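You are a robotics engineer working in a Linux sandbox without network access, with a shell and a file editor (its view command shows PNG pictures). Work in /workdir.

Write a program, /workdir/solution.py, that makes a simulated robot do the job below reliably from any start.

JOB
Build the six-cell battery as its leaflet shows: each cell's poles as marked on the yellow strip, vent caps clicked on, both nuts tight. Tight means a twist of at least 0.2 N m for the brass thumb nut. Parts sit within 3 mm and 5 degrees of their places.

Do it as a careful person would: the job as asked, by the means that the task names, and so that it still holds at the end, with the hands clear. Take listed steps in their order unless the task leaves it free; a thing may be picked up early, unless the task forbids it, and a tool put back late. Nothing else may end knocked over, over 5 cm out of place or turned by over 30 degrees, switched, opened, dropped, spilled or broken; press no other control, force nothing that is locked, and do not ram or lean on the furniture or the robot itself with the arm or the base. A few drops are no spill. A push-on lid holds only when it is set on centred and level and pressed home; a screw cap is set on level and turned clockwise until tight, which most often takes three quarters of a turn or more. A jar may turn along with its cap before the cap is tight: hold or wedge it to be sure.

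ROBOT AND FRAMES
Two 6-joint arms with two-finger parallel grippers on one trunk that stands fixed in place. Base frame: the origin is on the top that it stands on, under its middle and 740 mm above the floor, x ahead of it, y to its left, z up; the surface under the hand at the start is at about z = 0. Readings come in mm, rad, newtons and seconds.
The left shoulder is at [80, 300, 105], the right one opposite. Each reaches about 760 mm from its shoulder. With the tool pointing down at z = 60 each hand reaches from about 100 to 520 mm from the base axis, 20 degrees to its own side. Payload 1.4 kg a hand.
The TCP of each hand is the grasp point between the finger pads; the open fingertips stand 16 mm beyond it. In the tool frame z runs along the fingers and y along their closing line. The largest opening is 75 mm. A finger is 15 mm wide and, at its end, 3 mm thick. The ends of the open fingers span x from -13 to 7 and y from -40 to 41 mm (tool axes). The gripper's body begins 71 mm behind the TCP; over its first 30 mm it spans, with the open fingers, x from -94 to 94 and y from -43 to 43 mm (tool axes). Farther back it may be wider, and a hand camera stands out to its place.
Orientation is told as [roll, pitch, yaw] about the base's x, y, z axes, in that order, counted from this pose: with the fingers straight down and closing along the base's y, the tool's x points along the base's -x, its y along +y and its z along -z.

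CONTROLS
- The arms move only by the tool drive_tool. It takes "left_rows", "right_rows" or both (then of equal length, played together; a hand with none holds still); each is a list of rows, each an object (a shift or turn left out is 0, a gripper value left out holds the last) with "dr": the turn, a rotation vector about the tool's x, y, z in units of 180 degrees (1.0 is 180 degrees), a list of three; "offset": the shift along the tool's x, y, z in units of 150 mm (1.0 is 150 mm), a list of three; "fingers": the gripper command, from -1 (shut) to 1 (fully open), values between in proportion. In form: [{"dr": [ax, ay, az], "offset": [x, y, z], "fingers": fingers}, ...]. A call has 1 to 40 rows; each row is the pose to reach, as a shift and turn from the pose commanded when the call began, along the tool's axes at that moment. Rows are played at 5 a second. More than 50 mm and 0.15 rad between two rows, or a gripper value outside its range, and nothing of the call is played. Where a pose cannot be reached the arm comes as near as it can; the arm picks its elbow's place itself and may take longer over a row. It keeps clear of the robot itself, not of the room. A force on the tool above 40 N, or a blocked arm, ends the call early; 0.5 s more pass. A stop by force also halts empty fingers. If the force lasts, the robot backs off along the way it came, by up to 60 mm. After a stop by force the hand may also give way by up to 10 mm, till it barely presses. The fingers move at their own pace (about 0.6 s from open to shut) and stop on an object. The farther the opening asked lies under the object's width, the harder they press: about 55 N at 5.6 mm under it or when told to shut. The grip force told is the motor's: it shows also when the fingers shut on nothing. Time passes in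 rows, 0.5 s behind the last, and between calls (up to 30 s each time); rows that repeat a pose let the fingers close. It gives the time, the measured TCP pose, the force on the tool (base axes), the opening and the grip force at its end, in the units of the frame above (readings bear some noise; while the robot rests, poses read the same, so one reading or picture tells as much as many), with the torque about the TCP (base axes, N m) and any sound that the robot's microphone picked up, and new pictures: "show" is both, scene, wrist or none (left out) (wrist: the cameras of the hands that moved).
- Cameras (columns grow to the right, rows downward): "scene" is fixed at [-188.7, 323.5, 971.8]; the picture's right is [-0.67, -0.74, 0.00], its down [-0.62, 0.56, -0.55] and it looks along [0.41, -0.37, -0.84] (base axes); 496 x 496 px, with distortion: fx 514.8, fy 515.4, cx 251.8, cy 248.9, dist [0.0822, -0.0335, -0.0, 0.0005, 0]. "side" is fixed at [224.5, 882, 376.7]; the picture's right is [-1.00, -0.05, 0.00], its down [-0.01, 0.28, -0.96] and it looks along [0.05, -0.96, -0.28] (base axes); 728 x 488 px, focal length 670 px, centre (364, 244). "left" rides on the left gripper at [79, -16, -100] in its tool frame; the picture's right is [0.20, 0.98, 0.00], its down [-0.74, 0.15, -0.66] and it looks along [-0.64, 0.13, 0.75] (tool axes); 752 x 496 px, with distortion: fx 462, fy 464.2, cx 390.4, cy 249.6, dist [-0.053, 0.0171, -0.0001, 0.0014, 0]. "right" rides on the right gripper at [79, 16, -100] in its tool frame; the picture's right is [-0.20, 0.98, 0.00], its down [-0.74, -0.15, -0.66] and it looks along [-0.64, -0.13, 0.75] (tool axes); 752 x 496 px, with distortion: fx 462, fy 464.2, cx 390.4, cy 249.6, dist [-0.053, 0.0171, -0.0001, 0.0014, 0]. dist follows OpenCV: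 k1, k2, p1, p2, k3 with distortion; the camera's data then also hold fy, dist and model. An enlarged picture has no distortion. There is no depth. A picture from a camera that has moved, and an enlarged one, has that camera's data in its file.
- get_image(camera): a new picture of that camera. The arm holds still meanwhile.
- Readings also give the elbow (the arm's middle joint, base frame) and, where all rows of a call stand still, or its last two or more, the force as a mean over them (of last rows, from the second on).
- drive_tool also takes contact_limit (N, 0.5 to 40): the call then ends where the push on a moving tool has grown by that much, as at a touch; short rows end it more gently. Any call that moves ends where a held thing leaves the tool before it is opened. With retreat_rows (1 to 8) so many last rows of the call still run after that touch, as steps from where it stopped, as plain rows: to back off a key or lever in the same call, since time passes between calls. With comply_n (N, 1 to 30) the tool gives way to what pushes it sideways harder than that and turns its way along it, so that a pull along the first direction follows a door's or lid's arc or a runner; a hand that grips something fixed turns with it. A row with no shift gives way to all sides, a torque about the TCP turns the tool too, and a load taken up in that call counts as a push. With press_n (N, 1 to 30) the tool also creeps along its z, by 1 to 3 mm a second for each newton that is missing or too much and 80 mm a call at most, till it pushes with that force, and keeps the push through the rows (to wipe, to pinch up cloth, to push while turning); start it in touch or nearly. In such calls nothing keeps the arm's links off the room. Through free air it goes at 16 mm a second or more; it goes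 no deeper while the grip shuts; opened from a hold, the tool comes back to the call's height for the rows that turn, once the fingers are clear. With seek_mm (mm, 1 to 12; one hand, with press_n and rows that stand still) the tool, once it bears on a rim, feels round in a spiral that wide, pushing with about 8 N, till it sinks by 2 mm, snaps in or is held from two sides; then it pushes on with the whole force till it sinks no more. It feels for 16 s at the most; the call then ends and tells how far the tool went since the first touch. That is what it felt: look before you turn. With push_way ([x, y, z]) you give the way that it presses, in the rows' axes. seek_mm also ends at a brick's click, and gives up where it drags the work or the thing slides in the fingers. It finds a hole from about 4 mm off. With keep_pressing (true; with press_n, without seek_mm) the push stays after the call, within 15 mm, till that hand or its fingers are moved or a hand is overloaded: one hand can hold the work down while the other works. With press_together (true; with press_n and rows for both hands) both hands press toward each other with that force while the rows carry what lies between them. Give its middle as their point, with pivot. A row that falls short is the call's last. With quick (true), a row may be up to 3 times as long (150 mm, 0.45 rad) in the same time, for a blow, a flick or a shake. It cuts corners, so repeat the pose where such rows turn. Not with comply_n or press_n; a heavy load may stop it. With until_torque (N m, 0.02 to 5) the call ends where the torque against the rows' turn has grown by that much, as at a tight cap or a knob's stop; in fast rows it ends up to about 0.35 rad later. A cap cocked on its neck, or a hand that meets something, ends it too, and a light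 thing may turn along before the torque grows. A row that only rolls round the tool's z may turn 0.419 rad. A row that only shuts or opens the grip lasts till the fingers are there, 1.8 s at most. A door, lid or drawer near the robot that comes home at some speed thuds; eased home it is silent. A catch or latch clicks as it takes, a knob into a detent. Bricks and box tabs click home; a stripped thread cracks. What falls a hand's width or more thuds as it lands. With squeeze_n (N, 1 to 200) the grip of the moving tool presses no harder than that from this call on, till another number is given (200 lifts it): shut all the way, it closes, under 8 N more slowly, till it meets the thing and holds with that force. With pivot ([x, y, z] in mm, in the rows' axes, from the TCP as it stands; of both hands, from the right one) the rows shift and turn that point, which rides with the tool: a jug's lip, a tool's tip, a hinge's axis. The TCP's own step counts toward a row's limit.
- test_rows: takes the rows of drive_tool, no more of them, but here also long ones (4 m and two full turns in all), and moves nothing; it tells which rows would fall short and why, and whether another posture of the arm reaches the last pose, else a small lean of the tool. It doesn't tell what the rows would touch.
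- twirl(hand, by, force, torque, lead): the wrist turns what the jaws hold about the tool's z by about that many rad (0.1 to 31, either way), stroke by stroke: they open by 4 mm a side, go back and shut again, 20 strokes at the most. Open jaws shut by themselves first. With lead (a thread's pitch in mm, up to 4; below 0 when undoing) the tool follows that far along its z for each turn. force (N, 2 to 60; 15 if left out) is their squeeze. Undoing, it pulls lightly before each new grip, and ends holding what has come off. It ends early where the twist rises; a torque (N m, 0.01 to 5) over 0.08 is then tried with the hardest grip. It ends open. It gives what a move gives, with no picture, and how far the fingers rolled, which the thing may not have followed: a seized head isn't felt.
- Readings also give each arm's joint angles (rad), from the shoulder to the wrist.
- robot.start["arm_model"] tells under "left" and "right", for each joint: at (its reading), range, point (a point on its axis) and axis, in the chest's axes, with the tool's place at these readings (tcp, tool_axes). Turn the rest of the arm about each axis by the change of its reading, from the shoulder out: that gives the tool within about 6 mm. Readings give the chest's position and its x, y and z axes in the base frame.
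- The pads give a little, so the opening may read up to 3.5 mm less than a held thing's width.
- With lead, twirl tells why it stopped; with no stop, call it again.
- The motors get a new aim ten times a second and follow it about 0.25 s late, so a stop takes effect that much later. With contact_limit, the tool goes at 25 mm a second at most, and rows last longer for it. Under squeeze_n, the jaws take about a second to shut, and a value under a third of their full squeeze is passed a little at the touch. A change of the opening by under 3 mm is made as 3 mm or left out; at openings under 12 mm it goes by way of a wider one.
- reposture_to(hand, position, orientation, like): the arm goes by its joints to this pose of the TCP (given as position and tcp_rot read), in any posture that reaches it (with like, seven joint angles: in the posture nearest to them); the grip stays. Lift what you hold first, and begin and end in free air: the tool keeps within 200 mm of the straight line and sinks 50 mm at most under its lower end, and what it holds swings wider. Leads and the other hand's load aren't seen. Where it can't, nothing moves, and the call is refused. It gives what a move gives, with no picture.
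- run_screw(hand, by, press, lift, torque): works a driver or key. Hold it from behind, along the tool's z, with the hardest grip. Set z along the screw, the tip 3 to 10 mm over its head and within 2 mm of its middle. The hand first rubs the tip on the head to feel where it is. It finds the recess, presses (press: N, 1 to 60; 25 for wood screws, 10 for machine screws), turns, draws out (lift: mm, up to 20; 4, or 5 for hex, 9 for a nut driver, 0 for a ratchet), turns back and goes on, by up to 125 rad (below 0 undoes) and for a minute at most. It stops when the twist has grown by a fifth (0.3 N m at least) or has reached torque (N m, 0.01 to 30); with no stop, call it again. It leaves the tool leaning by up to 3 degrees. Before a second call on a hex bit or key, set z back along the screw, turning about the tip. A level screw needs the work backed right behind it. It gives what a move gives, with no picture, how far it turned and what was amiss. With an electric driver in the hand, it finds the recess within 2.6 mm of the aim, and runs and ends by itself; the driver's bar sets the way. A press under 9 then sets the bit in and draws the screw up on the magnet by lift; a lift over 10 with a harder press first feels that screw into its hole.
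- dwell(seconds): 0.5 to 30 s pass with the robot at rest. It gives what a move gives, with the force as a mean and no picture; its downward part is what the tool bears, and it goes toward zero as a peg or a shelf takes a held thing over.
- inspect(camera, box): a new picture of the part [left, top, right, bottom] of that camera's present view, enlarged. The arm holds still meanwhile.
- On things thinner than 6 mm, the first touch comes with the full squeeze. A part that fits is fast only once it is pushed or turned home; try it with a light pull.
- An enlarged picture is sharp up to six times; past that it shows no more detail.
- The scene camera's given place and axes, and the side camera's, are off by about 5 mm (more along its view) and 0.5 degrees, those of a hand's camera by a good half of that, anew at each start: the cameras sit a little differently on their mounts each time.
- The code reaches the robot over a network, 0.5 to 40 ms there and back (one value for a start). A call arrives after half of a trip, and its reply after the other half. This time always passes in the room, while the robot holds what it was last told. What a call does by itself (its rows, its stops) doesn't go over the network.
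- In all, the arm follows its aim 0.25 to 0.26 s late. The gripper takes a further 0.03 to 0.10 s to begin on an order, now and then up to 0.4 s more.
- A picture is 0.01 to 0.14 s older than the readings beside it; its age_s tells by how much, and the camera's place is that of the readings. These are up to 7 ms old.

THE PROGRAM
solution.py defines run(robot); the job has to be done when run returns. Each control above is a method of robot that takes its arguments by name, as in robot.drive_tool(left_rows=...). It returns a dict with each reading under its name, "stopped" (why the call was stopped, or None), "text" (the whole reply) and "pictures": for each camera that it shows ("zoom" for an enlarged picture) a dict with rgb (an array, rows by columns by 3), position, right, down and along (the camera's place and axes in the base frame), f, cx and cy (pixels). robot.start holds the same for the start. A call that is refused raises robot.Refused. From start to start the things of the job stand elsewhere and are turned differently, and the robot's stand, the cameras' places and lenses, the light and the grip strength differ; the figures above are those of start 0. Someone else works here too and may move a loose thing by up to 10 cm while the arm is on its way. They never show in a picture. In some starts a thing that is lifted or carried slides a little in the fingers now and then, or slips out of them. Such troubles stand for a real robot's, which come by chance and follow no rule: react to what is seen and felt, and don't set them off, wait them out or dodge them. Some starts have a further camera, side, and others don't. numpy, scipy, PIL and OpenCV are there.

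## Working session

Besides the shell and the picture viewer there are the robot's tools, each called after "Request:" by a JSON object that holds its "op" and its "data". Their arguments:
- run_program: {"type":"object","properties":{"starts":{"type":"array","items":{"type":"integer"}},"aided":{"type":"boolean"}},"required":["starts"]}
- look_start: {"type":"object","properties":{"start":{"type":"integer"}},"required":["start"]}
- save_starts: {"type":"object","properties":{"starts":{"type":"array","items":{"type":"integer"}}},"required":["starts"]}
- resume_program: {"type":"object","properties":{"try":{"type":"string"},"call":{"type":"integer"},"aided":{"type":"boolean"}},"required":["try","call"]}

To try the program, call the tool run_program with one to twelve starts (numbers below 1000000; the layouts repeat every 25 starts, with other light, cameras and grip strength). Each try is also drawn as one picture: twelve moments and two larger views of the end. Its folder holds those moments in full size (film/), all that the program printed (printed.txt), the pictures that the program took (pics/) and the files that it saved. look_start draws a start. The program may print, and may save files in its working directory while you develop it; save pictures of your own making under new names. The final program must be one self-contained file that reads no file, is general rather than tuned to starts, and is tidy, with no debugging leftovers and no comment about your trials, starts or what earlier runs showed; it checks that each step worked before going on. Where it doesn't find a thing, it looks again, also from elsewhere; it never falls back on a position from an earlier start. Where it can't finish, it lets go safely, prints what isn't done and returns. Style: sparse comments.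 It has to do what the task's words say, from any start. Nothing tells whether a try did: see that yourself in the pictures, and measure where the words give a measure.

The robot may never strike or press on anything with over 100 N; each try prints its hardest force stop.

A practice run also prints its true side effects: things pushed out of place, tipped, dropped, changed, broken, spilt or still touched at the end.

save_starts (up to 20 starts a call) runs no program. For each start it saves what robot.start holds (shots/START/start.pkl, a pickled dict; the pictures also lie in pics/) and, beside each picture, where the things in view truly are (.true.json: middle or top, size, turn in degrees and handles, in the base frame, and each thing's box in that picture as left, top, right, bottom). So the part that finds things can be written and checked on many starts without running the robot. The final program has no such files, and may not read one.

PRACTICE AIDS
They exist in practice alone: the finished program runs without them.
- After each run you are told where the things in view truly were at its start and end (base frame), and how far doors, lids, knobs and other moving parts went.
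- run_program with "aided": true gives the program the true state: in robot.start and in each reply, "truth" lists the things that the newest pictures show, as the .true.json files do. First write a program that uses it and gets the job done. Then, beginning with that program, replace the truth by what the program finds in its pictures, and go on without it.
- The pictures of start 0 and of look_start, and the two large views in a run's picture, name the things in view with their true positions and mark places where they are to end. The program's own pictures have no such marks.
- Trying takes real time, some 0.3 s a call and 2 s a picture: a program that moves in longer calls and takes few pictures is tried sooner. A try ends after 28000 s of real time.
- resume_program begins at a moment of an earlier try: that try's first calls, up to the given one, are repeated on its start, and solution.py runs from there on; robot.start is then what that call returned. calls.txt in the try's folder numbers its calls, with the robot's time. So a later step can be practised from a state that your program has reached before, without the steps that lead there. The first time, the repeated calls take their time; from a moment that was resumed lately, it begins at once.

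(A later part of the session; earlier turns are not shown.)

```bash
cd /workdir; cat src/90_job.py
```

```text
# ---------------------------------------------------------------- the job

def allow(mm, up, tilt, yaw):
    return np.array([mm, mm, up, tilt * DEG, tilt * DEG, yaw * DEG])


class Job:
    # How near a part must be over its place before it goes down.
    AIM = dict(cell=allow(1.2, 2.5, 1.5, 2), cap=allow(0.6, 1.5, 2.5, 30), link=allow(0.8, 1.5, 2.5, 2),
               cover=allow(0.8, 2, 1, 0.35), nut=allow(0.5, 1.5, 2, 30))

    # Where else to aim if it doesn't go in: mm along and across the line of sight, and degrees. For the rest, and for the cover.
    TRIES = ([(0, 0, 0), (1.5, 0, 0), (-1.5, 0, 0), (0, 1.2, 0), (0, -1.2, 0), (3, 0, 0), (-3, 0, 0)],
             [(0, 0, 0), (0, 0, 0), (0, 0, 0.7), (0, 0, -0.7), (2, 0, 0), (-2, 0, 0), (0, 2, 0), (0, -2, 0)])

    # Twists (N m) as read, with the joints' friction: from where a nut bears, and where it is well tight.
    SNUG, TIGHT = 0.18, 0.5

    def __init__(self, robot):
        self.rig = Rig(robot)
        self.world, self.space, self.belief = self.rig.world, self.rig.space, self.rig.belief
        self.planner, self.steps, self.rounds = Planner(self.rig), [], []
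        self.part, self.shaken, self.doubt, self.whole = None, False, False, set()

    def lay_out(self):
        """The leaflet's steps. The carrier's frame has the strip at -y and pocket 1 at -x."""
        rig, world = self.rig, self.world
        if not rig.explore(lambda: world.all('carrier')):
            raise Trouble('the carrier is not to be found')
        carrier = world.all('carrier')[0]
        for _ in range(3):
            side = int(world.strip < 0)
            if abs(world.strip) > 5 and (abs(world.marks[side]) > 2).sum() >= 3:
                break
            out = carrier.where()[:3, 1] * (2 * side - 1)
            marks = move(carrier.where(), np.outer(np.arange(6) - 2.5, PITCH * X) + 25 * Z) + 32 * out
            rig.view_from_above(rig.arms, marks, np.ones(6), out)
        if not world.strip:
            raise Trouble('the yellow strip was not seen')
        side = int(world.strip < 0)
        red_first = (world.marks[side] * (-1) ** np.arange(6)).sum() * (1 - 2 * side) >= 0
        carrier.become(carrier.guess() @ flat(0, 0, np.pi * side))
        pockets = [Place('cell', f'cell {i + 1}', carrier, flat((i - 2.5) * PITCH, 0, np.pi * ((i % 2 == 0) != red_first), FLOOR)) for i in range(6)]
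        caps = [Place('cap', f'vent cap {i + 1}', pocket, pose(LID * Z)) for i, pocket in enumerate(pockets)]
        links = [Place('link', f'link {i + 1}-{i + 2}', carrier, flat((i - 2) * PITCH, POST * (-1) ** i, 0, FLOOR + COLLAR), pockets[i:i + 2])
                 for i in range(5)]
        cover = Place('cover', 'the cover', carrier, pose(COVER_SEAT * Z))
        nuts = [Place('nut', f'thumb nut {i + 1}', carrier, pose((x, 0, NUT_SEAT + THREAD_START))) for i, x in enumerate((-STUD, STUD))]
        self.steps = [pockets[::2], pockets[1::2], caps, links[::2], links[1::2], [cover], nuts]
        # One nut run home alone would tip the cover, so the other is brought down to it first.
        self.rounds = [(nuts[0], 0.6), (nuts[1], None), (nuts[0], None), (nuts[1], None)]

    def line(self, arm, T, grasp, rises):
        Q, leans = arm.column(T[None], grasp[None], np.asarray(rises, float))
        if np.isinf(leans).any():
            raise Trouble(f'out of the {arm.name} arm\'s reach')
        return Q[0]

    def rise(self, arm, T, height, speed=0.6):
        """Straight up from here, or leaning about T where reach runs out."""
        Q, leans = arm.column(T[None], (inv(T) @ arm.where())[None], np.linspace(0, height, 12)[1:])
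        if np.isfinite(leans[0, 0]):
            self.rig.glide(arm, Q[np.isfinite(leans)], speed)

    def sight(self, arm, T, grasp, height, point):
        """Takes the hand over T, set back as far as its camera needs to have the point in view."""
        back = unit((T @ grasp)[:3, 0] * (1, 1, 0))
        ways = np.array([(k, h) for h in (1, 0.8, 0.6) for k in (0, 25, 50, 80, 120)])
        Q, leans = arm.column(np.array([pose(k * back + h * height * Z) @ T for k, h in ways]), grasp, np.zeros(1))
        Q, leans = Q[:, 0], leans[:, 0]
        eyes = arm.where(Q) @ arm.mount.T
        P = ((point - eyes[:, :3, 3])[:, None] @ eyes[:, :3, :3])[:, 0]
        gaps = self.space.gaps(arm, Q, max(arm.opening, arm.width * bool(arm.held)), arm.held and move(arm.held.T, arm.held.shape.bulk))
        cost = 30 * np.maximum(-0.3 - P[:, 1] / P[:, 2], 0) + ways @ (0.01, -3) + 30 * np.exp(-gaps.min(1) / 4) + leans
        cost[leans > (22 * DEG if arm.held and arm.held.kind == 'cell' else 1)] += 50
        self.rig.travel(arm, Q[cost.argmin()])

    def take(self, arm, part, later):
        rig, grips, kind = self.rig, self.planner.grips(part), part.kind
        rises, choice = self.planner.rises(kind, self.planner.sunk(part)), None
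        for attempt in range(5):
            costs = self.planner.at_part(arm, part) + later
            if choice is not None and costs[choice] < costs.min() + 2 and part.fit and norm(part.where()[:3, 3] - T[:3, 3]) < 15:
                break
            choice = np.unravel_index(costs.argmin(), costs.shape)
            if np.isinf(costs[choice]):
                raise Trouble(f'no way to take the {kind} as it now lies')
            turned, grasp, width = grips.turns[choice[0]], grips.poses[choice[1]], grips.widths[choice[1]]
            T = part.where() @ turned
            arm.opening = min(width + 22, 75)
            self.sight(arm, T, grasp, rises[2] + 45 - 15 * (attempt % 2), move(T, part.shape.key))
            rig.look(arm, part)
            if part.lost or self.planner.grips(part) is not grips:
                raise Trouble(f'the {kind} does not lie as it did')
        else:
            raise Trouble(f'the {kind} was not seen well')
        Q = self.line(arm, part.where() @ turned, grasp, rises)
        spares = np.array([22, 16, 11, self.planner.spare])
        gaps = np.array([self.space.gaps(arm, Q, width + spare, skip=part)[:, 2:].min() for spare in spares])
        spare = spares[np.argmax(np.minimum(gaps, spares / 2) + 0.01 * spares)]
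        arm.opening, room = min(width + spare, 75), np.clip(min(gaps[spares == spare][0], spare / 2) / 3, 1, 2.5)
        rig.travel(arm, Q[2], 0.6)
        if part not in rig.look(arm, part, most=4, seek=False):
            raise Trouble(f'the {kind} is not under the hand')
        T = part.where() @ turned
        rig.settle(arm, pose(rises[2] * Z) @ T @ grasp, grips.pad, allow(room, 5, 4, 4), 5)
        rig.glide(arm, self.line(arm, T, grasp, rises[1::-1]), 0.3)
        if not rig.settle(arm, T @ grasp, grips.pad, allow(1.8, 1.3, 3, 3 if kind != 'cover' else 1.5) * (1, 1, 1, 1, 1, 9 if len(grips.turns) > 2 and not part.fallen() else 1), 6):
            if norm(move(arm.where(), grips.pad) - move(T @ grasp, grips.pad)) > 4:
                raise Trouble(f'the fingers did not get round the {kind}')
        rig.shut(arm)
        if not width - 4.5 - 3 * self.planner.askew < arm.width < width + 2.5:
            raise Trouble(f'the fingers missed the {kind}')
        self.hold(arm, part)
        self.rise(arm, arm.held.where(), grips.top)
        rig.look(arm, part, most=3)

    def hold(self, arm, part):
        """The part now rides with the hand, squared and centred between the fingers."""
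        floor = self.world.floor
        floor.votes[floor.near(part, 15) & (not self.planner.sunk(part))] = 2
        part.pass_to(arm)
        arm.held, arm.gripped = part, arm.width
        self.unsettle(part, *(2, 8) if self.planner.askew else (1, 2))
        pinch = part.shape.key[2] * Z
        across = part.T[1, :3]
        axes = [Z] if len(GRIPS[part.kind].turns) > 2 else [Z, np.eye(3)[abs(across[:2]).argmin()]]
        rows = [np.r_[across, np.cross(pinch, across)]] + [np.r_[0, 0, 0, np.cross(axis, across)] for axis in axes]
        misses = np.r_[-move(part.T, pinch)[1], -(axes @ across)]
        self.belief.measure(Guess(None, rows @ part.A), misses, [0.3, 0.01, 0.01][:len(rows)])

    def unsettle(self, part, mm, deg):
        A = adjoint(pose(part.shape.key[2] * Z))
        part.loosen(A @ spread(mm, deg) @ A.T)

    def offset(self, part, seat):
        """How far a part is from its seat: sideways and upward (mm), tilt and turn (degrees)."""
        T = inv(seat) @ part.where()
        count = len(GRIPS[part.kind].turns)
        return norm(T[:2, 3]), T[2, 3], lean(T) / DEG, abs(wrap(yaw_of(T) * count)) / count / DEG * (count < 3)

    def watch(self, arm, part, place):
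        """Looks at a part and at what it goes onto."""
        near = [p.part for p in place.pockets] + [place.base()] * (place.base() is not None)
        good = self.rig.look(arm, part, *near, most=3 + len(near), seek=False)
        if part.kind == 'nut' and place.holder and part is arm.held:
            self.rig.overlook(move(place.where(), [0 * Z]), part, place.base(), detail=2.6, seek=False)
        placed = lambda: any(t.kind == 'carrier' or isinstance(t.holder, Thing) for t in good)
        if place.holder and (part.kind == 'cover' or not placed()):
            carrier = self.steps[0][0].holder
            good += self.rig.overlook(move(carrier.where(), carrier.shape.bulk), part, carrier, detail=1.3, seek=False)
            if carrier.lost or not (placed() or part.kind == 'cover'):
                raise Trouble(f'the place of {place.name} is not where it was')
        return part in good

    def put(self, arm, places):
        rig, part = self.rig, arm.held
        kind, grips = part.kind, GRIPS[part.kind]
        costs = {place: self.planner.at_place(arm, place, part)[:, 0] for place in places}
        place = min(costs, key=lambda p: costs[p].min())
        if np.isinf(costs[place].min()):
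            return self.set_down(arm)
        turned, rises = grips.turns[costs[place].argmin()], self.planner.rises(kind, place.entry)
        seat = lambda: place.where() @ turned
        line = lambda heights: self.line(arm, seat(), inv(part.T), heights)
        self.unsettle(part, 0.3, 0.7)
        aside = 70 * seat()[:3, 1] * np.sign(seat()[:3, 1] @ (arm.chain.base - seat()[:3, 3])) * (kind == 'cover' and place.entry > 0)
        self.sight(arm, pose(aside) @ seat(), inv(part.T), rises[-1], move(seat(), place.entry * Z))
        rig.look(arm, part, place.base())
        rig.travel(arm, line(rises)[-1], then=line(np.linspace(rises[-1], place.entry + 8, 8)), speed=0.6)
        self.watch(arm, part, place)
        if place.holder is None:
            rig.glide(arm, line([3, -1]), 0.15, False)
            if self.offset(part, seat())[1] > 7:
                self.planner.barred.append(seat()[:3, 3])
                raise Trouble(f'something keeps the {kind} off the table')
        else:
            ahead = unit((part.where() - arm.camera().T)[:3, 3] * (1, 1, 0))
            for along, across, twist in self.TRIES[kind == 'cover']:
                shift = pose(along * ahead + across * np.cross(Z, ahead))
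                if self.insert(arm, part, place, lambda: shift @ seat() @ flat(0, 0, twist * DEG)):
                    break
                rig.glide(arm, line(np.linspace(self.offset(part, seat())[1], place.entry + 6, 5)[1:]), 0.2)
                self.watch(arm, part, place)
            else:
                raise Trouble(f'{place.name} does not go in')
            self.seated(part, place, seat())
        self.let_go(arm, place.base())
        self.check(arm, part, place, turned)

    def insert(self, arm, part, place, seat):
        rig, within, entry = self.rig, self.AIM[part.kind], place.entry
        height = lambda: self.offset(part, seat())[1]
        drop = np.eye(6)[1] / (norm(seat()[:2, 3] - arm.chain.base[:2]) - arm.chain.OUT)
        for attempt in range(4):
            hover = arm.where(self.line(arm, seat(), inv(part.T), [entry - 1])[0] - 4.5 * drop)
            if attempt and rig.settle(arm, hover, part.T[:3, 3], within, 0):
                break
            rig.settle(arm, hover, part.T[:3, 3], within)
            self.watch(arm, part, place)
            if self.offset(part, seat())[0] > 20:
                break
        if self.offset(part, seat())[0] > 5:
            raise Trouble(f'{place.name} cannot be brought over its place')
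        rig.drive(arm, arm.commands(arm.q + np.linspace(0, height() - entry + 6, 7)[[1, 2, 3, 4, 5, 6, 6], None] * drop))
        for force in (4, 7):
            if height() > entry - 3.5:
                self.press(arm, part, force)
        if part.kind == 'nut':
            return self.start_thread(arm, part, height)
        if height() > entry - 3:
            return False
        if part.kind == 'cap':
            return self.snap(arm, part, height)
        rig.glide(arm, self.line(arm, seat(), inv(part.T), np.linspace(height(), -1.5, 4)[1:]), 0.15, False)
        self.unsettle(part, 0.7, 1.5)
        place.base().loosen(place.base().resting(0.7, 0.3))
        self.watch(arm, part, place)
        _, up, tilt, _ = self.offset(part, seat())
        return up < 3.5 + 0.4 * tilt * (part.kind == 'cover') and tilt < (11 if part.kind == 'cover' else 7)

    def press(self, arm, part, force):
        self.rig.drive(arm, [arm.q + arm.sag(arm.q) + arm.strain(arm.q, -force * Z, part.T[:3, 3])] * 2)

    def snap(self, arm, part, height):
        for force in range(8, 33, 4):
            self.press(arm, part, force)
            snapped = 'snap' in self.rig.heard
            if snapped or height() < -5:
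                break
        self.press(arm, part, 0)
        return snapped

    def twist(self, arm, Q, push, speed):
        Q = arm.paced(Q, speed)
        Q = np.vstack([Q, Q[-1]])
        self.rig.drive(arm, arm.commands(Q) + [arm.strain(q, -push * Z, GRIPS['nut'].pad) for q in Q])

    def start_thread(self, arm, nut, height):
        """Turns the nut to and fro under a light push till it has dropped over the stud's tip."""
        for _ in range(2):
            T = pose(nut.where()[:3, 3])
            Q, free = (a[len(a) // 2:] for a in self.planner.sweep(arm, T, inv(T) @ arm.where(), nut))
            path = Q[:1 + np.argmin(np.r_[free[1:23], 0])]
            self.twist(arm, path, 3, 0.5)
            if height() < 5:
                break
            self.twist(arm, path[::-1], 3, 0.5)
            if height() >= 5:
                break
        return height() < 5

    def seated(self, part, place, seat):
        """A part that has gone home shows where it was in the hand, which betters the aim with the next one."""
        base = place.base().guess()
        off = (base @ (inv(base.T) @ seat)).inv() @ part.guess()
        self.belief.measure(Guess(None, off.A[:2]), -nudge_of(off.T)[:2], [0.6, 0.6])

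    def let_go(self, arm, holder):
        rig, part = self.rig, arm.held
        T = part.where()
        spares = np.array([14, 10, 7, 5])
        gaps = np.array([self.space.gaps(arm, arm.q, arm.gripped + spare + 1.5)[0, 4:].min() for spare in spares])
        part.pass_to(holder)
        arm.held = None
        rig.release(arm, arm.gripped + 1.5 + spares[np.argmax(np.minimum(gaps, spares / 2))])
        self.rise(arm, T, GRIPS[part.kind].clear + 15, 0.3)

    def sits(self, part, place, play=1.0):
        seats = place.where() @ GRIPS[part.kind].turns[:2]
        side, up, tilt, turn = min((self.offset(part, seat) for seat in seats), key=lambda off: off[3])
        return side < 2 * play and abs(up) < (5 if part.kind == 'nut' else 1.6 * play) and max(tilt, turn) < 3.3 * play

    def check(self, arm, part, place, turned):
        """Makes sure that a part that was let go sits as it should, by a second look from elsewhere if need be."""
        rig, grips, seat = self.rig, GRIPS[part.kind], place.where() @ turned
        if place.holder is None:
            part.restart(place.rest, np.zeros((6, 6)))
            part.loosen(part.resting(3 + 20 * lean(inv(place.T) @ place.rest), 4))
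            part.moves += 1
            self.rise(arm, seat, grips.top - grips.clear - 15)
            return rig.look(arm, part)
        home, doubt = inv(part.holder.where()) @ seat, spread((1.2, 1.2, 3.5 if part.kind == 'nut' else 1.2), 2)
        place.part = part
        for look in range(5):
            part.restart(home, doubt * (1, 1, 1, 9, 9)[look])
            if look > 1:
                rig.view_from_above([arm], move(seat, part.shape.bulk), np.ones(len(part.shape.bulk)), wanted=[part])
            seen = bool(part.fit) if look > 1 else self.watch(arm, part, place)
            if not look:
                self.rise(arm, seat, grips.top - grips.clear - 15)
            if seen and self.sits(part, place, 1 + 0.1 * look):
                return
            if part.kind == 'cap' and look:
                return part.restart(home, doubt / 9)
            if seen and look > 2:
                break
        place.part = None
        if seen:
            part.pass_to(None)
        else:
            self.world.forget(part)
        raise Trouble(f'{place.name} does not sit right')

    def set_down(self, arm):
        places = [place for places in self.steps for place in places if place.kind == arm.held.kind and not place.part]
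        spot = self.loosely(lambda: self.planner.relay(arm, arm.held, 0, self.planner.ends(places)))[1]
        if spot is None:
            raise Trouble(f'no spot to set the {arm.held.kind} down on')
        self.put(arm, [spot])

    def loosely(self, plan):
        """A plan with the usual room for the fingers, or else with less, or else with the hand askew."""
        for self.planner.spare, self.planner.askew in ((8.0, False), (4.0, False), (6.0, True), (1.0, False), (1.0, True)):
            if np.isfinite((way := plan())[0]):
                break
        return way

    def torque(self, arm, nut):
        """The twist (N m) with which the nut resists a clockwise turn, the joints' friction included."""
        return arm.torque[2] + np.cross(arm.where()[:3, 3] - nut.where()[:3, 3], arm.force)[2] / 1000

    def wring(self, arm, nut, path, torque, near):
        """One stroke, in shorter steps near the seat and in the hardest grip once the nut bears. Returns its last twist."""
        at, end, firm = 0, len(path) - 1, torque > self.SNUG
        self.rig.shut(arm, 200 if firm else 25)
        if not 22 < arm.width < 27.5:
            raise Trouble('the fingers missed a nut')
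        last = 0
        while at < end:
            degrees = np.clip((0.9 - last) / 0.2, 1, 4) if firm else 30 if near else 360
            to = min(at + degrees / 5, end)
            Q = between(np.linspace(at, to, 2 + int(to - at)), np.arange(end + 1), path)
            if firm:
                self.rig.drive(arm, arm.commands(Q)[[-1, -1]])
            else:
                self.twist(arm, Q[1:], 1, 0.9)
            at, before, last = to, last, self.torque(arm, nut)
            torque = min((before + last) / 2, last) if firm else min(last, self.TIGHT)
            if torque > self.TIGHT:
                break
            if torque > self.SNUG and not firm and at < end:
                self.rig.shut(arm)
                firm = True
        self.rig.release(arm, NUT_OPENING)
        if torque <= self.TIGHT:
            self.rig.glide(arm, path[::-1])
        nut.T = nut.T @ pose(-THREAD_PITCH * at / 72 * Z)
        nut.loosen(spread((0, 0, 0.3), 0))
        return torque

    def screw(self, place, level=None):
        """Runs a nut down, stroke by stroke, to that height over the level cover; or else till it is tight."""
        rig, nut, cover = self.rig, place.part, self.steps[-2][0].part
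        self.part, height = nut, lambda: nut.T[2, 3] - NUT_SEAT
        nut.restart(pose((place.T[0, 3], 0, nut.T[2, 3])), spread((0.2, 0.2, 1), 0.3))
        arm, poses = self.planner.stroke(nut, place.where() @ pose(-THREAD_START * Z))
        arm.opening = NUT_OPENING
        self.sight(arm, nut.where(), poses[0], 60, nut.where()[:3, 3])
        rig.look(arm, nut, place.base())
        rig.travel(arm, self.line(arm, nut.where(), poses[0], [17])[0], 0.6)
        if not self.watch(arm, nut, place):
            raise Trouble(f'{place.name} is not under the hand')
        rig.glide(arm, self.line(arm, nut.where(), poses[0], [8, 0]), 0.3)
        torque = self.TIGHT * place.tight
        for _ in range(6 + 900 // len(poses)):
            cover.loosen(spread(0.15, 0.05))
            self.watch(arm, nut, place)
            if level is not None and height() < level + 2 * (torque > self.SNUG):
                break
            rig.settle(arm, nut.where() @ poses[0], GRIPS['nut'].pad, allow(2, 1.5, 3, 6), 3)
            torque = self.wring(arm, nut, arm.solve(nut.where() @ poses)[0], torque, height() < 1.5 or torque > self.SNUG)
            place.tight = torque > self.TIGHT
            if place.tight:
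                break
        else:
            raise Trouble(f'{place.name} does not run down')
        self.rise(arm, nut.where(), 50, 0.4)

    def audit(self):
        """Opens again each place whose part has been knocked off it. Returns whether there was one."""
        rig, carrier = self.rig, self.steps[0][0].holder
        places = [place for places in self.steps[3:] for place in places if place.part]
        places = [place for place in places if place.kind == places[-1].kind]
        if places:
            rig.overlook(move(carrier.where(), carrier.shape.bulk), *(place.part for place in places), detail=1.4, seek=False)
        for place in places:
            part = place.part
            part.misses = min(part.misses, 1)
            for _ in range(3):
                if part.misses in (1, 2):
                    part.loosen(spread(0.7, 1))
                    rig.view_from_above(rig.arms, move(part.where(), part.shape.bulk), np.ones(len(part.shape.bulk)), wanted=[part])
            if part.misses > 2:
                place.part, place.tight = None, False
                self.world.forget(part)
        self.doubt = False
        return not all(place.part for place in places)

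    def advance(self):
        """Makes one move toward the first step that isn't done."""
        rig, world, carrier = self.rig, self.world, self.steps[0][0].holder
        places = next((left for places in self.steps if (left := [place for place in places if not place.part])), None)
        if carrier.lost:
            rig.overlook(world.floor.grid[world.floor.near(carrier, 100)])
        for arm in rig.arms:
            if arm.held:
                due = places and places[0].kind == arm.held.kind and not carrier.lost
                return self.put(arm, places) if due and arm.held.failures % 3 < 2 else self.set_down(arm)
        if not carrier.lost and (self.doubt or places and places[0].kind == 'cover') and self.audit():
            return
        if not places:
            self.screw(*self.rounds[0])
            return self.rounds.pop(0)
        kind = places[0].kind
        if not rig.explore(lambda: world.loose(kind) and not carrier.lost):
            raise Trouble(f'no {"carrier" if carrier.lost else kind} is to be found')
        astray = [part for part in world.loose(kind) if self.planner.sunk(part) and part.failures < 3]
        cost, arm, part, targets, later = self.loosely(lambda: self.planner.choose(astray or world.loose(kind), places))
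        if np.isinf(cost):
            for part in world.loose(kind):
                part.failures += 1
                rig.view_from_above(rig.arms, move(part.where(), part.shape.bulk), np.ones(len(part.shape.bulk)), wanted=[part])
            rig.explore(lambda: kind not in world.missing(), 4)
            raise Trouble(f'no {kind} can be brought to its place')
        self.part, self.whole = part, set(FALLEN) - set(world.missing())
        self.take(arm, part, later)
        self.put(arm, targets)

    def recover(self):
        """Gets a working hand clear, and finds out how things stand."""
        rig, world, drop = self.rig, self.world, None
        for arm in rig.arms:
            if arm.held and arm.width < arm.gripped - 4:
                drop = arm.held.middle()
                world.forget(arm.held)
                arm.held = None
            if not arm.held and not arm.opening:
                rig.release(arm, max(arm.width + 12, 40 * (drop is not None)))
            if abs(arm.q - arm.rest).max() > 0.1:
                T = arm.held.where() if arm.held else arm.where()
                self.rise(arm, T, np.clip(170 - T[2, 3], 10, 70), 0.4)
                rig.look(arm, arm.held)
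        if drop is not None:
            P = world.floor.grid[::2, ::2][norm(world.floor.grid[::2, ::2, :2] - drop[:2]) < 130] + 20 * Z
            for _ in range(2):
                rig.view_from_above(rig.arms, P, np.exp(-(norm(P[:, :2] - drop[:2]) / 90) ** 2))
        rig.explore(lambda: not self.whole & set(world.missing()), 12)
        self.shaken, self.doubt, self.whole = False, True, self.whole - set(world.missing())

    def insist(self, step, patience):
        """Repeats a step till it goes through."""
        for left in range(patience, -1, -1):
            try:
                if self.shaken:
                    self.recover()
                return step()
            except Trouble as trouble:
                self.shaken = True
                if not left:
                    raise
                print('Trying again:', trouble)
                if self.part:
                    self.part.failures += 1

    def build(self):
        if not self.steps:
            self.insist(self.rig.survey, 3)
            self.insist(self.lay_out, 3)
        for _ in range(80):
            if self.rounds:
                self.insist(self.advance, 9)

    def clear(self, arm):
        if arm.held:
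            self.set_down(arm)
        self.rig.travel(arm, PARK)

    def finish(self):
        """Sets down what is still held, takes the hands away, and tells what isn't done."""
        for arm in sorted(self.rig.arms, key=lambda arm: not arm.held):
            try:
                self.insist(lambda: self.clear(arm), 3)
            except Trouble as trouble:
                print(f'The {arm.name} hand is not back at rest:', trouble)
        undone = [f'{place.name} is not in place' for places in self.steps for place in places if not place.part]
        undone += [f'{place.name} is not tight' for places in self.steps[-1:] for place in places if not place.tight]
        print('Not done: ' + ('; '.join(undone) or 'the whole job') if undone or not self.steps else 'The battery is built.')


def run(robot):
    job = Job(robot)
    try:
        job.build()
    except Trouble as trouble:
        print('Giving up:', trouble)
    job.finish()
```

```bash
cd /workdir; cat src/80_rig.py src/70_space.py
```

```text
# ---------------------------------------------------------------- moving and looking

class Rig:
    JOINT_SETS = (np.arange(1, 64)[:, None] >> np.arange(6)) & 1
    LANDING, LEAST = np.array([2, 2.5, 2.5, 2.5, 2.5, 2.5]) * 1e-3, 0.003

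    def __init__(self, robot):
        self.robot, self.belief, self.heard = robot, Belief(), ''
        self.arms = [Arm(self.belief, robot.start, name) for name in ('left', 'right')]
        self.world = World(self.belief)
        self.space = Space(self.world, self.arms)
        self.frames = {name: View(robot.start['pictures'][name]) for name in ('scene', 'left', 'right')}
        for view in self.frames.values():
            view.level(None, view.clear)
        self.woods = {name: view.wood for name, view in self.frames.items()}
        self.scene = Frame(self.belief, self.frames['scene'].given, spread((6, 6, 10), 0.7))

    def drive(self, arm, C, **options):
        C, self.heard = arm.playable(C), ''
        for rows in np.array_split(C, 1 + (len(C) - 1) // 40):
            try:
                reply = self.robot.drive_tool(**{arm.name + '_rows': arm.rows(rows)}, **options)
            except self.robot.Refused as refusal:
                raise Trouble(f'a move was refused: {refusal}')
            arm.aimed, self.heard = rows[-1], self.heard + reply['text']
            for each in self.arms:
                each.read(reply)
                if reply['stopped']:
                    each.aimed = each.q.copy()
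            if reply['stopped']:
                raise Trouble(f'the {arm.name} arm was stopped: {reply["stopped"]}')
            if 'out of reach' in reply['text']:
                arm.aimed, arm.adrift = arm.q + arm.sag(arm.q), True
                raise Trouble(f'the {arm.name} arm fell short of its aim')
        if arm.held and arm.width < arm.gripped - 4:
            raise Trouble(f'the {arm.held.kind} left the fingers')

    def rebase(self, arm):
        """Rows count from the commanded pose. Where that is in doubt, commands the present one anew."""
        if arm.adrift and self.space.gaps(arm, arm.q, arm.width).min() > 8 and arm.solve(arm.where())[1] > 0.04:
            try:
                reply = self.robot.reposture_to(**arm.posture)
            except self.robot.Refused:
                return
            arm.aimed, arm.bias, arm.adrift = arm.q.copy(), np.zeros(6), False
            arm.read(reply)

    def glide(self, arm, Q, speed=1.0, free=True):
        Q = arm.paced(Q, speed)
        self.drive(arm, arm.commands(np.vstack([Q, Q[-1]])))
        if free:
            arm.learn_friction(Q[-1] - Q[max(len(Q) - 4, 0)])

    def travel(self, arm, goal, speed=1.0, then=np.zeros((0, 6))):
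        other = self.arms[arm is self.arms[0]]
        if abs(other.q - other.rest).max() > 0.1:
            rest, arm.rest = arm.rest, arm.q
            try:
                self.travel(other, other.rest)
            finally:
                arm.rest = rest
        self.rebase(arm)
        Q, allowed = self.space.route(arm, goal)
        self.glide(arm, np.vstack([Q, then]), min(speed, allowed))

    def shut(self, arm, squeeze=200):
        arm.opening = 0.0
        self.drive(arm, [arm.aimed] * (2 + int(arm.width / 25) + 2 * (squeeze < 200)), squeeze_n=squeeze)

    def release(self, arm, opening):
        """Takes all strain off the joints and opens the fingers, no wider than there is room for."""
        self.drive(arm, [arm.q + arm.sag(arm.q)])
        arm.opening = min(opening, 75)
        for _ in range(2):
            self.drive(arm, [arm.aimed] * 2)
            if arm.width > arm.opening - 2:
                return
        arm.opening = arm.width - 0.3
        self.drive(arm, [arm.aimed] * 2)

    def settle(self, arm, goal, point, within, tries=12):
        """Brings a point of the tool to its goal. Joints stick and slip, so as few of them move as will do."""
        push = np.zeros(6)
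        for left in range(tries, -1, -1):
            T, q = arm.where(), arm.q
            miss = np.r_[move(goal, point) - move(T, point), turn_of(goal @ inv(T))] / within
            if norm(miss) < 1 + 0.6 * (1 - left / max(tries, 1)) or not left:
                return norm(miss) < 1.6
            J = adjoint(pose(-T[:3, :3] @ point, T[:3, :3])) @ arm.chain.jacobian(q) / within[:, None]
            Js = J * self.JOINT_SETS[:, None]
            steps = np.linalg.solve(Js.swapaxes(1, 2) @ Js + 30 * np.eye(6), (miss @ Js)[..., None])[..., 0]
            steps = np.sign(steps) * np.maximum(abs(steps), self.LEAST) * self.JOINT_SETS
            steps = np.clip(steps, np.minimum(arm.chain.low + 0.02 - q, 0), np.maximum(arm.chain.high - 0.02 - q, 0))
            step = steps[np.argmin(norm(miss - steps @ J.T) ** 2 + self.JOINT_SETS @ (norm(J.T) * self.LANDING) ** 2)]
            way, rest = np.sign(step), q + arm.sag(q)
            aim = np.where(way, rest + step + way * (arm.band + push), (rest + arm.aimed) / 2)
            aim = np.clip(aim, arm.chain.low + 0.002, arm.chain.high - 0.002)
            self.drive(arm, [aim + way * np.clip(0.009 - abs(step), 0, 1), aim])
            stuck = (way != 0) & (abs(arm.q - q) < 0.0015)
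            push = np.where(stuck, push + 0.003, push * (way == 0))
            arm.learn_friction((arm.q - q) * abs(way))

    def picture(self, arm=None, box=None, fingers=False):
        """A view through that arm's camera, or the scene camera, with the robot taken out."""
        name = arm.name if arm else 'scene'
        reply = self.robot.inspect(camera=name, box=box) if box else self.robot.get_image(camera=name)
        view, eye = View(reply['pictures']['zoom' if box else name], not arm), arm.camera().T if arm else self.scene.T
        if arm and not fingers:
            self.hide_hand(view, arm)
        self.hide_robot(view, eye, arm)
        view.level(self.woods[name], self.world.unhidden(view, eye))
        if not box:
            self.woods[name] = view.wood
        return view

    def hide_robot(self, view, eye, but=None):
        for arm in self.arms:
            if arm is not but:
                P, r = arm.balls(arm.q, arm.width)
                view.hide_balls(move(inv(eye), P[0]), r + 3 + 7 * (r > 12.5))
        view.hide_balls(move(inv(eye), POLE_BALLS[:, :3]), POLE_BALLS[:, 3] + 5)

    def hide_hand(self, view, arm):
        view.hide(np.array([(x, y, 100) for x in (-200, 200) for y in (35.5, 200)], float))
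        for side in (-1, 1):
            for piece in FINGER_PIECES:
                view.hide(move(inv(arm.mount.T), (piece + (0, arm.width / 2, 0)) * (1, side, 1)), 3)

    def take_in(self, view, camera, wanted=(), most=7, seek=True):
        """Updates the world by one picture, and returns the parts that fitted."""
        world = self.world
        good, gone = world.see(view, camera, most, wanted)
        for thing in gone:
            if thing.holder is None and thing.kind != 'leaflet':
                world.forget(thing)
        for thing in wanted[:1]:
            if seek and thing in world.loose(getattr(thing, 'kind', None)) and thing.shape.size < 50 and world.upset(thing.middle()):
                world.rethink(view, camera, thing)
        if seek:
            kinds = [kind for kind in COUNT if kind in world.missing() or (COUNT[kind] > 1 and world.loose(kind))]
            good += world.find(view, camera, kinds)
            world.floor.take(view, camera().T, world.unhidden(view, camera().T))
            for carrier in world.all('carrier'):
                if carrier.fit:
                    world.read_strip(view, camera().T, carrier)
        return good

    def look(self, arm, *wanted, most=7, seek=True):
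        return self.take_in(self.picture(arm), arm.camera, wanted, most, seek)

    def overlook(self, points, *wanted, detail=1.15, seek=True):
        """Looks at these points through the scene camera, in enlarged parts of about that many pixels a millimetre."""
        frame, good = self.frames['scene'], []
        frame.clear[2:-2, 2:-2] = 1
        self.hide_robot(frame, self.scene.T)
        P = move(inv(self.scene.T), points)
        uv = frame.pixels(P)
        left = frame.at(frame.clear, uv) > 0
        while left.sum() > len(points) // 100:
            half = frame.size / 2 * min(1, frame.focal[0] / np.median(P[left, 2]) / detail)
            middles = np.clip(np.r_[uv[left][::1 + left.sum() // 300], [uv[left].mean(0)]][::-1], half, frame.size - half)
            inside = (abs(uv - middles[:, None]) < half - 0.1 * half * (abs(middles[:, None] - frame.size / 2) < frame.size / 2 - half - 1)).all(-1) & left
            best = inside.sum(1).argmax()
            if not inside[best].any():
                break
            view = self.picture(box=[int(v) for v in np.r_[middles[best] - half, middles[best] + half]])
            good += self.take_in(view, self.scene.guess, wanted, 30, seek)
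            left &= ~inside[best]
        return good

    def view_from_above(self, arms, points, weights, facing=None, wanted=()):
        """Takes the best free hand over these points for a look; returns which of them it was to show."""
        options = [(worth * (1 - 0.15 * (abs(arm.q - arm.rest).max() < 0.1)), arm, q, shows) for arm in arms if not arm.held
                   for worth, q, shows in self.space.vantages(arm, self.frames[arm.name], points, weights, facing)]
        for _, arm, q, shows in sorted(options, key=lambda option: -option[0]):
            try:
                self.space.route(arm, q)
            except Trouble:
                continue
            arm.opening = 40.0
            self.travel(arm, q)
            arm.perched = [q, *arm.perched[:8]]
            self.look(arm, *wanted, most=10)
            return shows
        return np.ones(len(points), bool)

    def wake(self):
        """Lifts both hands clear, and finds how their cameras sit by the fingers in view."""
        for arm in self.arms:
            up = np.clip(arm.chain.solve(pose(25 * Z) @ arm.chain.tool(arm.q))[0], arm.chain.low + 0.03, arm.chain.high - 0.03)
            self.glide(arm, [up, np.r_[up[0], -0.1, 1.45, 1.3, 0, up[5]]])
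            for opening, q in ((62.0, np.r_[0, -0.3, 1.6, 1.3, 0, 0]), (40.0, PARK)):
                arm.opening = opening
                self.glide(arm, [q])
                view, guess, blur = self.picture(arm, fingers=True), arm.mount.guess().inv(), spread(0.1, 0.05)
                view.clear[412:] = 0
                fit = Fit(view, finger_shape(arm.width), guess.T, self.belief.cov(guess) + blur)
                if fit.score > 0.55:
                    self.belief.learn(guess, fit.shift, fit.info, blur)
            self.hide_hand(view, arm)
            self.frames[arm.name] = view

    def table(self):
        """Which squares of the table could hold a part."""
        floor = self.world.floor
        reach = np.min([norm(floor.grid[..., :2] - arm.chain.base[:2]) for arm in self.arms], 0)
        return floor.inside(-90) & (reach < 680) & (floor.grid[..., 0] > -50) & (floor.grid[..., 1] < 620)

    def explore(self, done, looks=16):
        """Looks about, from above and through the scene camera, till done() holds."""
        world, floor = self.world, self.world.floor
        tried = np.ones(floor.votes.shape)
        for n in range(looks):
            if done():
                return True
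            tall = int('cell' in world.missing() and not world.upsets)
            if n == 6:
                world.upsets += [(middle, 1000) for middle, _ in world.upsets[-1:]]
            apart = np.min([norm(floor.grid - t.where()[:3, 3]) for t in world.shown() if t.kind != 'leaflet'] + [200 + 0 * tried], 0)
            weights = self.table() * tried * np.exp(-1.2 * floor.searched[tall] - np.maximum(apart - 100, 0) / 40)
            weights *= np.where((floor.votes < 0) & (floor.apart < 15), 0.2, 1) * np.where(floor.inside(0), 1, 0.3)
            for middle, _ in world.upsets[-3:]:
                weights += 3 * self.table() * tried ** 2 * np.exp(-(norm(floor.grid[..., :2] - middle) / 110) ** 2)
            for thing in world.shown():
                weights[floor.near(thing, 12)] = 0
            some = np.zeros(tried.shape, bool)
            some[n % 3::3, n // 3 % 3::3] = True
            some &= weights >= max(np.sort(weights[some])[-250], 1e-9)
            shown = np.zeros(some.shape, np.uint8)
            shown[some] = self.view_from_above(self.arms, floor.grid[some] + (10, LID)[tall] * Z, weights[some])
            tried *= np.where(cv2.dilate(shown, np.ones((3, 3))), 0.5, 1)
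            if n % 5 == 2 and not done():
                self.overlook(floor.grid[self.table() & (apart < 190) & ((floor.searched[tall] < 1) | (n > 2))])
        return done()

    def survey(self):
        world = self.world
        self.wake()
        self.take_in(self.picture(), self.scene.guess)
        self.overlook(world.floor.grid[self.table()])
        for arm in self.arms:
            seen = {}
            for _ in range(3):
                marks = [(t, move(t.where(), (x, 0, 20))) for t in world.shown() if t.kind != 'leaflet'
                         for x in ((-130, -45, 45, 130) if t.kind == 'carrier' else [0])]
                if marks:
                    weights = np.array([(2 if t.kind in ('cell', 'carrier') else 1) * 0.5 ** seen.get(t, 0) for t, _ in marks])
                    self.view_from_above([arm], np.array([p for _, p in marks]), weights)
                    seen = {t: seen.get(t, 0) + (t.fit is not None) for t in world.shown()}
        self.explore(lambda: not {'carrier', 'cell'} & set(world.missing()))


# ---------------------------------------------------------------- keeping clear

class Trouble(Exception):
    """A step went wrong; the job can go on from a fresh look."""


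def box_gaps(P, boxes):
    d = np.maximum(boxes[:, :3] - P[:, None], P[:, None] - boxes[:, 3:])
    return (norm(np.maximum(d, 0)) + np.minimum(d.max(-1), 0)).min(1)


def ball_gaps(P, middles, radii):
    return (norm(P[:, None] - middles) - radii).min(1)


class Space:
    FAR, MARGINS, UPRIGHT = 40.0, (18, 13, 10, 8, 5), 26 * DEG
    # What the robot keeps clear of round an arm's base plate.
    FOOT = np.array([[-38, -108, -50, 38, 108, 54.0]])

    def __init__(self, world, arms):
        self.world, self.arms = world, arms
        Q = np.random.default_rng(1).uniform((-2.2, -0.9, 0.6, 0.3, -0.5, -1.9), (2.2, 0.8, 2.3, 1.45, 0.5, 1.9), (20000, 6))
        T = arms[0].chain.tool(Q)
        lowest = carry(T, np.array([(0, 0, 16), (105, 0, -100), (-90, 0, -60)]))[..., 2].min(1)
        self.perches = Q[(lowest > 165) & (T[:, 2, 3] < 380) & (T[:, 2, 2] < -0.45) & ((T @ camera_mount(1))[:, 2, 2] < -0.55)]

    def gaps(self, arm, Q, opening, load=None, skip=None):
        """Gaps (mm) to the room and to each part, by row of joint angles. load: carried points in the tool's frame."""
        P, r = arm.balls(Q, opening)
        hand, big = len(r) - 14, np.nonzero(r[:-14] > 12.5)[0]
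        upper = (norm(P[:, :hand, None] - P[:, None, -6:]) - r[-6:]).min(2)
        foot = box_gaps((abs(P[:, :hand] - arm.chain.base * (1, 1, 0))).reshape(-1, 3), self.FOOT).reshape(len(P), -1)
        found = [(np.minimum(upper, foot) - r[:hand]).min(1) - 5]
        r = r + 4 * (r > 12.5)
        if load is not None:
            P, r = np.concatenate([P, carry(arm.where(np.atleast_2d(Q)), load)], 1), np.r_[r, np.zeros(load.shape[-2])]
        floor = self.world.floor
        walls = np.minimum(P[..., :2] - floor.lo, floor.hi - P[..., :2]).min(-1) - 8
        clutter = np.maximum(floor.at(floor.apart, P), P[..., 2] - floor.at(floor.height, P) + 99 * (floor.at(floor.height, P) == 0))
        found += [(a - r).min(1) for a in (P[..., 2] + 5 * (r < 5), walls, clutter)]

        def near(lo, hi, Pl, measure):
            gap = np.full(P.shape[:2], self.FAR)
            close = (np.maximum(lo - Pl, Pl - hi).max(-1) < r + self.FAR)
            if close.any():
                gap[close] = measure(Pl[close]) - np.broadcast_to(r, close.shape)[close]
            found.append(gap.min(1))

        other = self.arms[arm is self.arms[0]]
        middles, radii = other.balls(other.rest, other.opening)
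        big = np.r_[0, len(FINGER_BALLS), big, hand:hand + 14]
        for middles, radii in ((middles[0, big], radii[big] + 15), (POLE_BALLS[:, :3], POLE_BALLS[:, 3] + 5)):
            near(middles.min(0) - 60, middles.max(0) + 60, P, lambda Pl: ball_gaps(Pl, middles, radii))
        lo, hi = P.min((0, 1)) - 90, P.max((0, 1)) + 90
        for thing in self.world.things:
            T, shape = thing.where(), thing.shape
            middle, doubt = move(T, shape.middle), 7 * (thing.kind == 'leaflet')
            if thing is not skip and thing is not arm.held and np.maximum(lo - middle, middle - hi).max() < shape.size:
                near(shape.lo - doubt, shape.hi + doubt, move(inv(T), P), lambda Pl: box_gaps(Pl, shape.hull) - doubt)
        return np.minimum(np.array(found).T, self.FAR)

    def route(self, arm, goal):
        """A path of joint angles to the goal, high where it can be, and the speed that its clearance allows."""
        load = arm.held and move(arm.held.T, arm.held.shape.skin)
        opening = max(arm.opening, arm.width)
        wet = arm.held and arm.held.kind == 'cell' and max(lean(arm.where(q) @ arm.held.T) for q in (arm.q, goal)) < 40 * DEG
        ends = self.gaps(arm, np.array([arm.q, goal]), opening, load).min(1) - 1.5
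        lowest = np.array([(0, 0, 16)]) if load is None else load
        rng, cruise = np.random.default_rng(2), 20 + (POST_TOP if self.world.all('carrier') else STUD_TOP)

        def lifted(q, back, fold):
            return np.clip(q + (0, -back, fold, -0.5 * fold, 0, 0), arm.chain.low + 0.05, arm.chain.high - 0.05)

        def rated(nodes):
            Q = arm.dense(np.array([arm.q, *nodes, goal]), 0.3)
            Q = arm.levelled(Q) if wet else Q
            T, s = arm.where(Q), arm.lengths(Q)
            low = np.maximum(cruise - carry(T, lowest)[..., 2].min(1), 0)
            tipped = np.arccos(np.clip(T[:, 2, :3] @ arm.held.T[:3, 2], -1, 1)) if wet else 0 * s
            if tipped.max() > max(self.UPRIGHT, tipped[0] + 0.01, tipped[-1] + 0.01) or arm.chain.room(Q).min() < min(0.01, arm.chain.room(arm.q)):
                return np.inf, Q, s
            return s[-1] + 20 * tipped.max() + 0.003 * low[1:] @ norm(np.diff(T[:, :2, 3], axis=0)), Q, s

        lifts = [(0.08, 0), (0.18, 0), (0.3, 0), (0.3, 0.25), (0.5, 0.3), (0.8, 0.7)]
        plain = [[]] + [[lifted(arm.q, *a), lifted(goal, *a)] for a in lifts]
        plain += [[lifted(q, *a)] for a in lifts for q in (arm.q, goal, (arm.q + goal) / 2)]
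        ways, gaps = [], {}
        for batch, margin in enumerate(self.MARGINS):
            drawn = [[lifted(arm.q, *rng.uniform(0, 0.25 * batch, 2) * (1, 0.6)) + rng.normal(0, 0.03 * batch, 6),
                      lifted((arm.q + goal) / 2, *rng.uniform(0, 0.3 * batch, 2)) + rng.normal(0, 0.1 * batch, 6),
                      lifted(goal, *rng.uniform(0, 0.25 * batch, 2) * (1, 0.6)) + rng.normal(0, 0.03 * batch, 6)] for _ in range(35)]
            ways += [way for way in map(rated, drawn if batch else plain) if way[0] < np.inf]
            for cost, Q, s in sorted(ways, key=lambda way: way[0]):
                if cost not in gaps:
                    gaps[cost] = self.gaps(arm, Q, opening, load).min(1)
                if (gaps[cost] >= np.minimum(np.minimum(ends[0] + 0.4 * margin * s, ends[1] + 0.4 * margin * (s[-1] - s)), margin)).all():
                    return Q, margin / self.MARGINS[0]
        raise Trouble(f'no free way for the {arm.name} arm')

    def vantages(self, arm, frame, points, weights, facing=None):
        """High postures from which the hand's camera shows these points well, best first, each with what it shows."""
        Q = self.perches[(arm.chain.room(self.perches) > 0.05) & (norm(self.perches[:, None] - arm.perched).min(1) > 0.7)]
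        eyes = arm.where(Q) @ arm.mount.T
        rays = points - eyes[:, None, :3, 3]
        P, far = rays @ eyes[:, :3, :3], norm(rays)
        shows = (P[..., 2] > 80) & (frame.at(frame.clear, frame.pixels(P) * 1.08 - 0.08 * frame.centre) > 0) & (far < 640)
        worth = shows * np.minimum(1, (330 / far) ** 1.5)
        if facing is not None:
            worth *= np.clip(-(rays * facing).sum(-1) / far, 0, 0.7)
        worth = worth @ weights * (1 - 0.04 * abs(Q - arm.q).max(1))
        order = np.argsort(-worth)[:150]
        order = order[(self.gaps(arm, Q[order], arm.opening).min(1) > 35) & (worth[order] > 0)]
        return [(worth[i], Q[i], shows[i]) for i in order[:4]]
```

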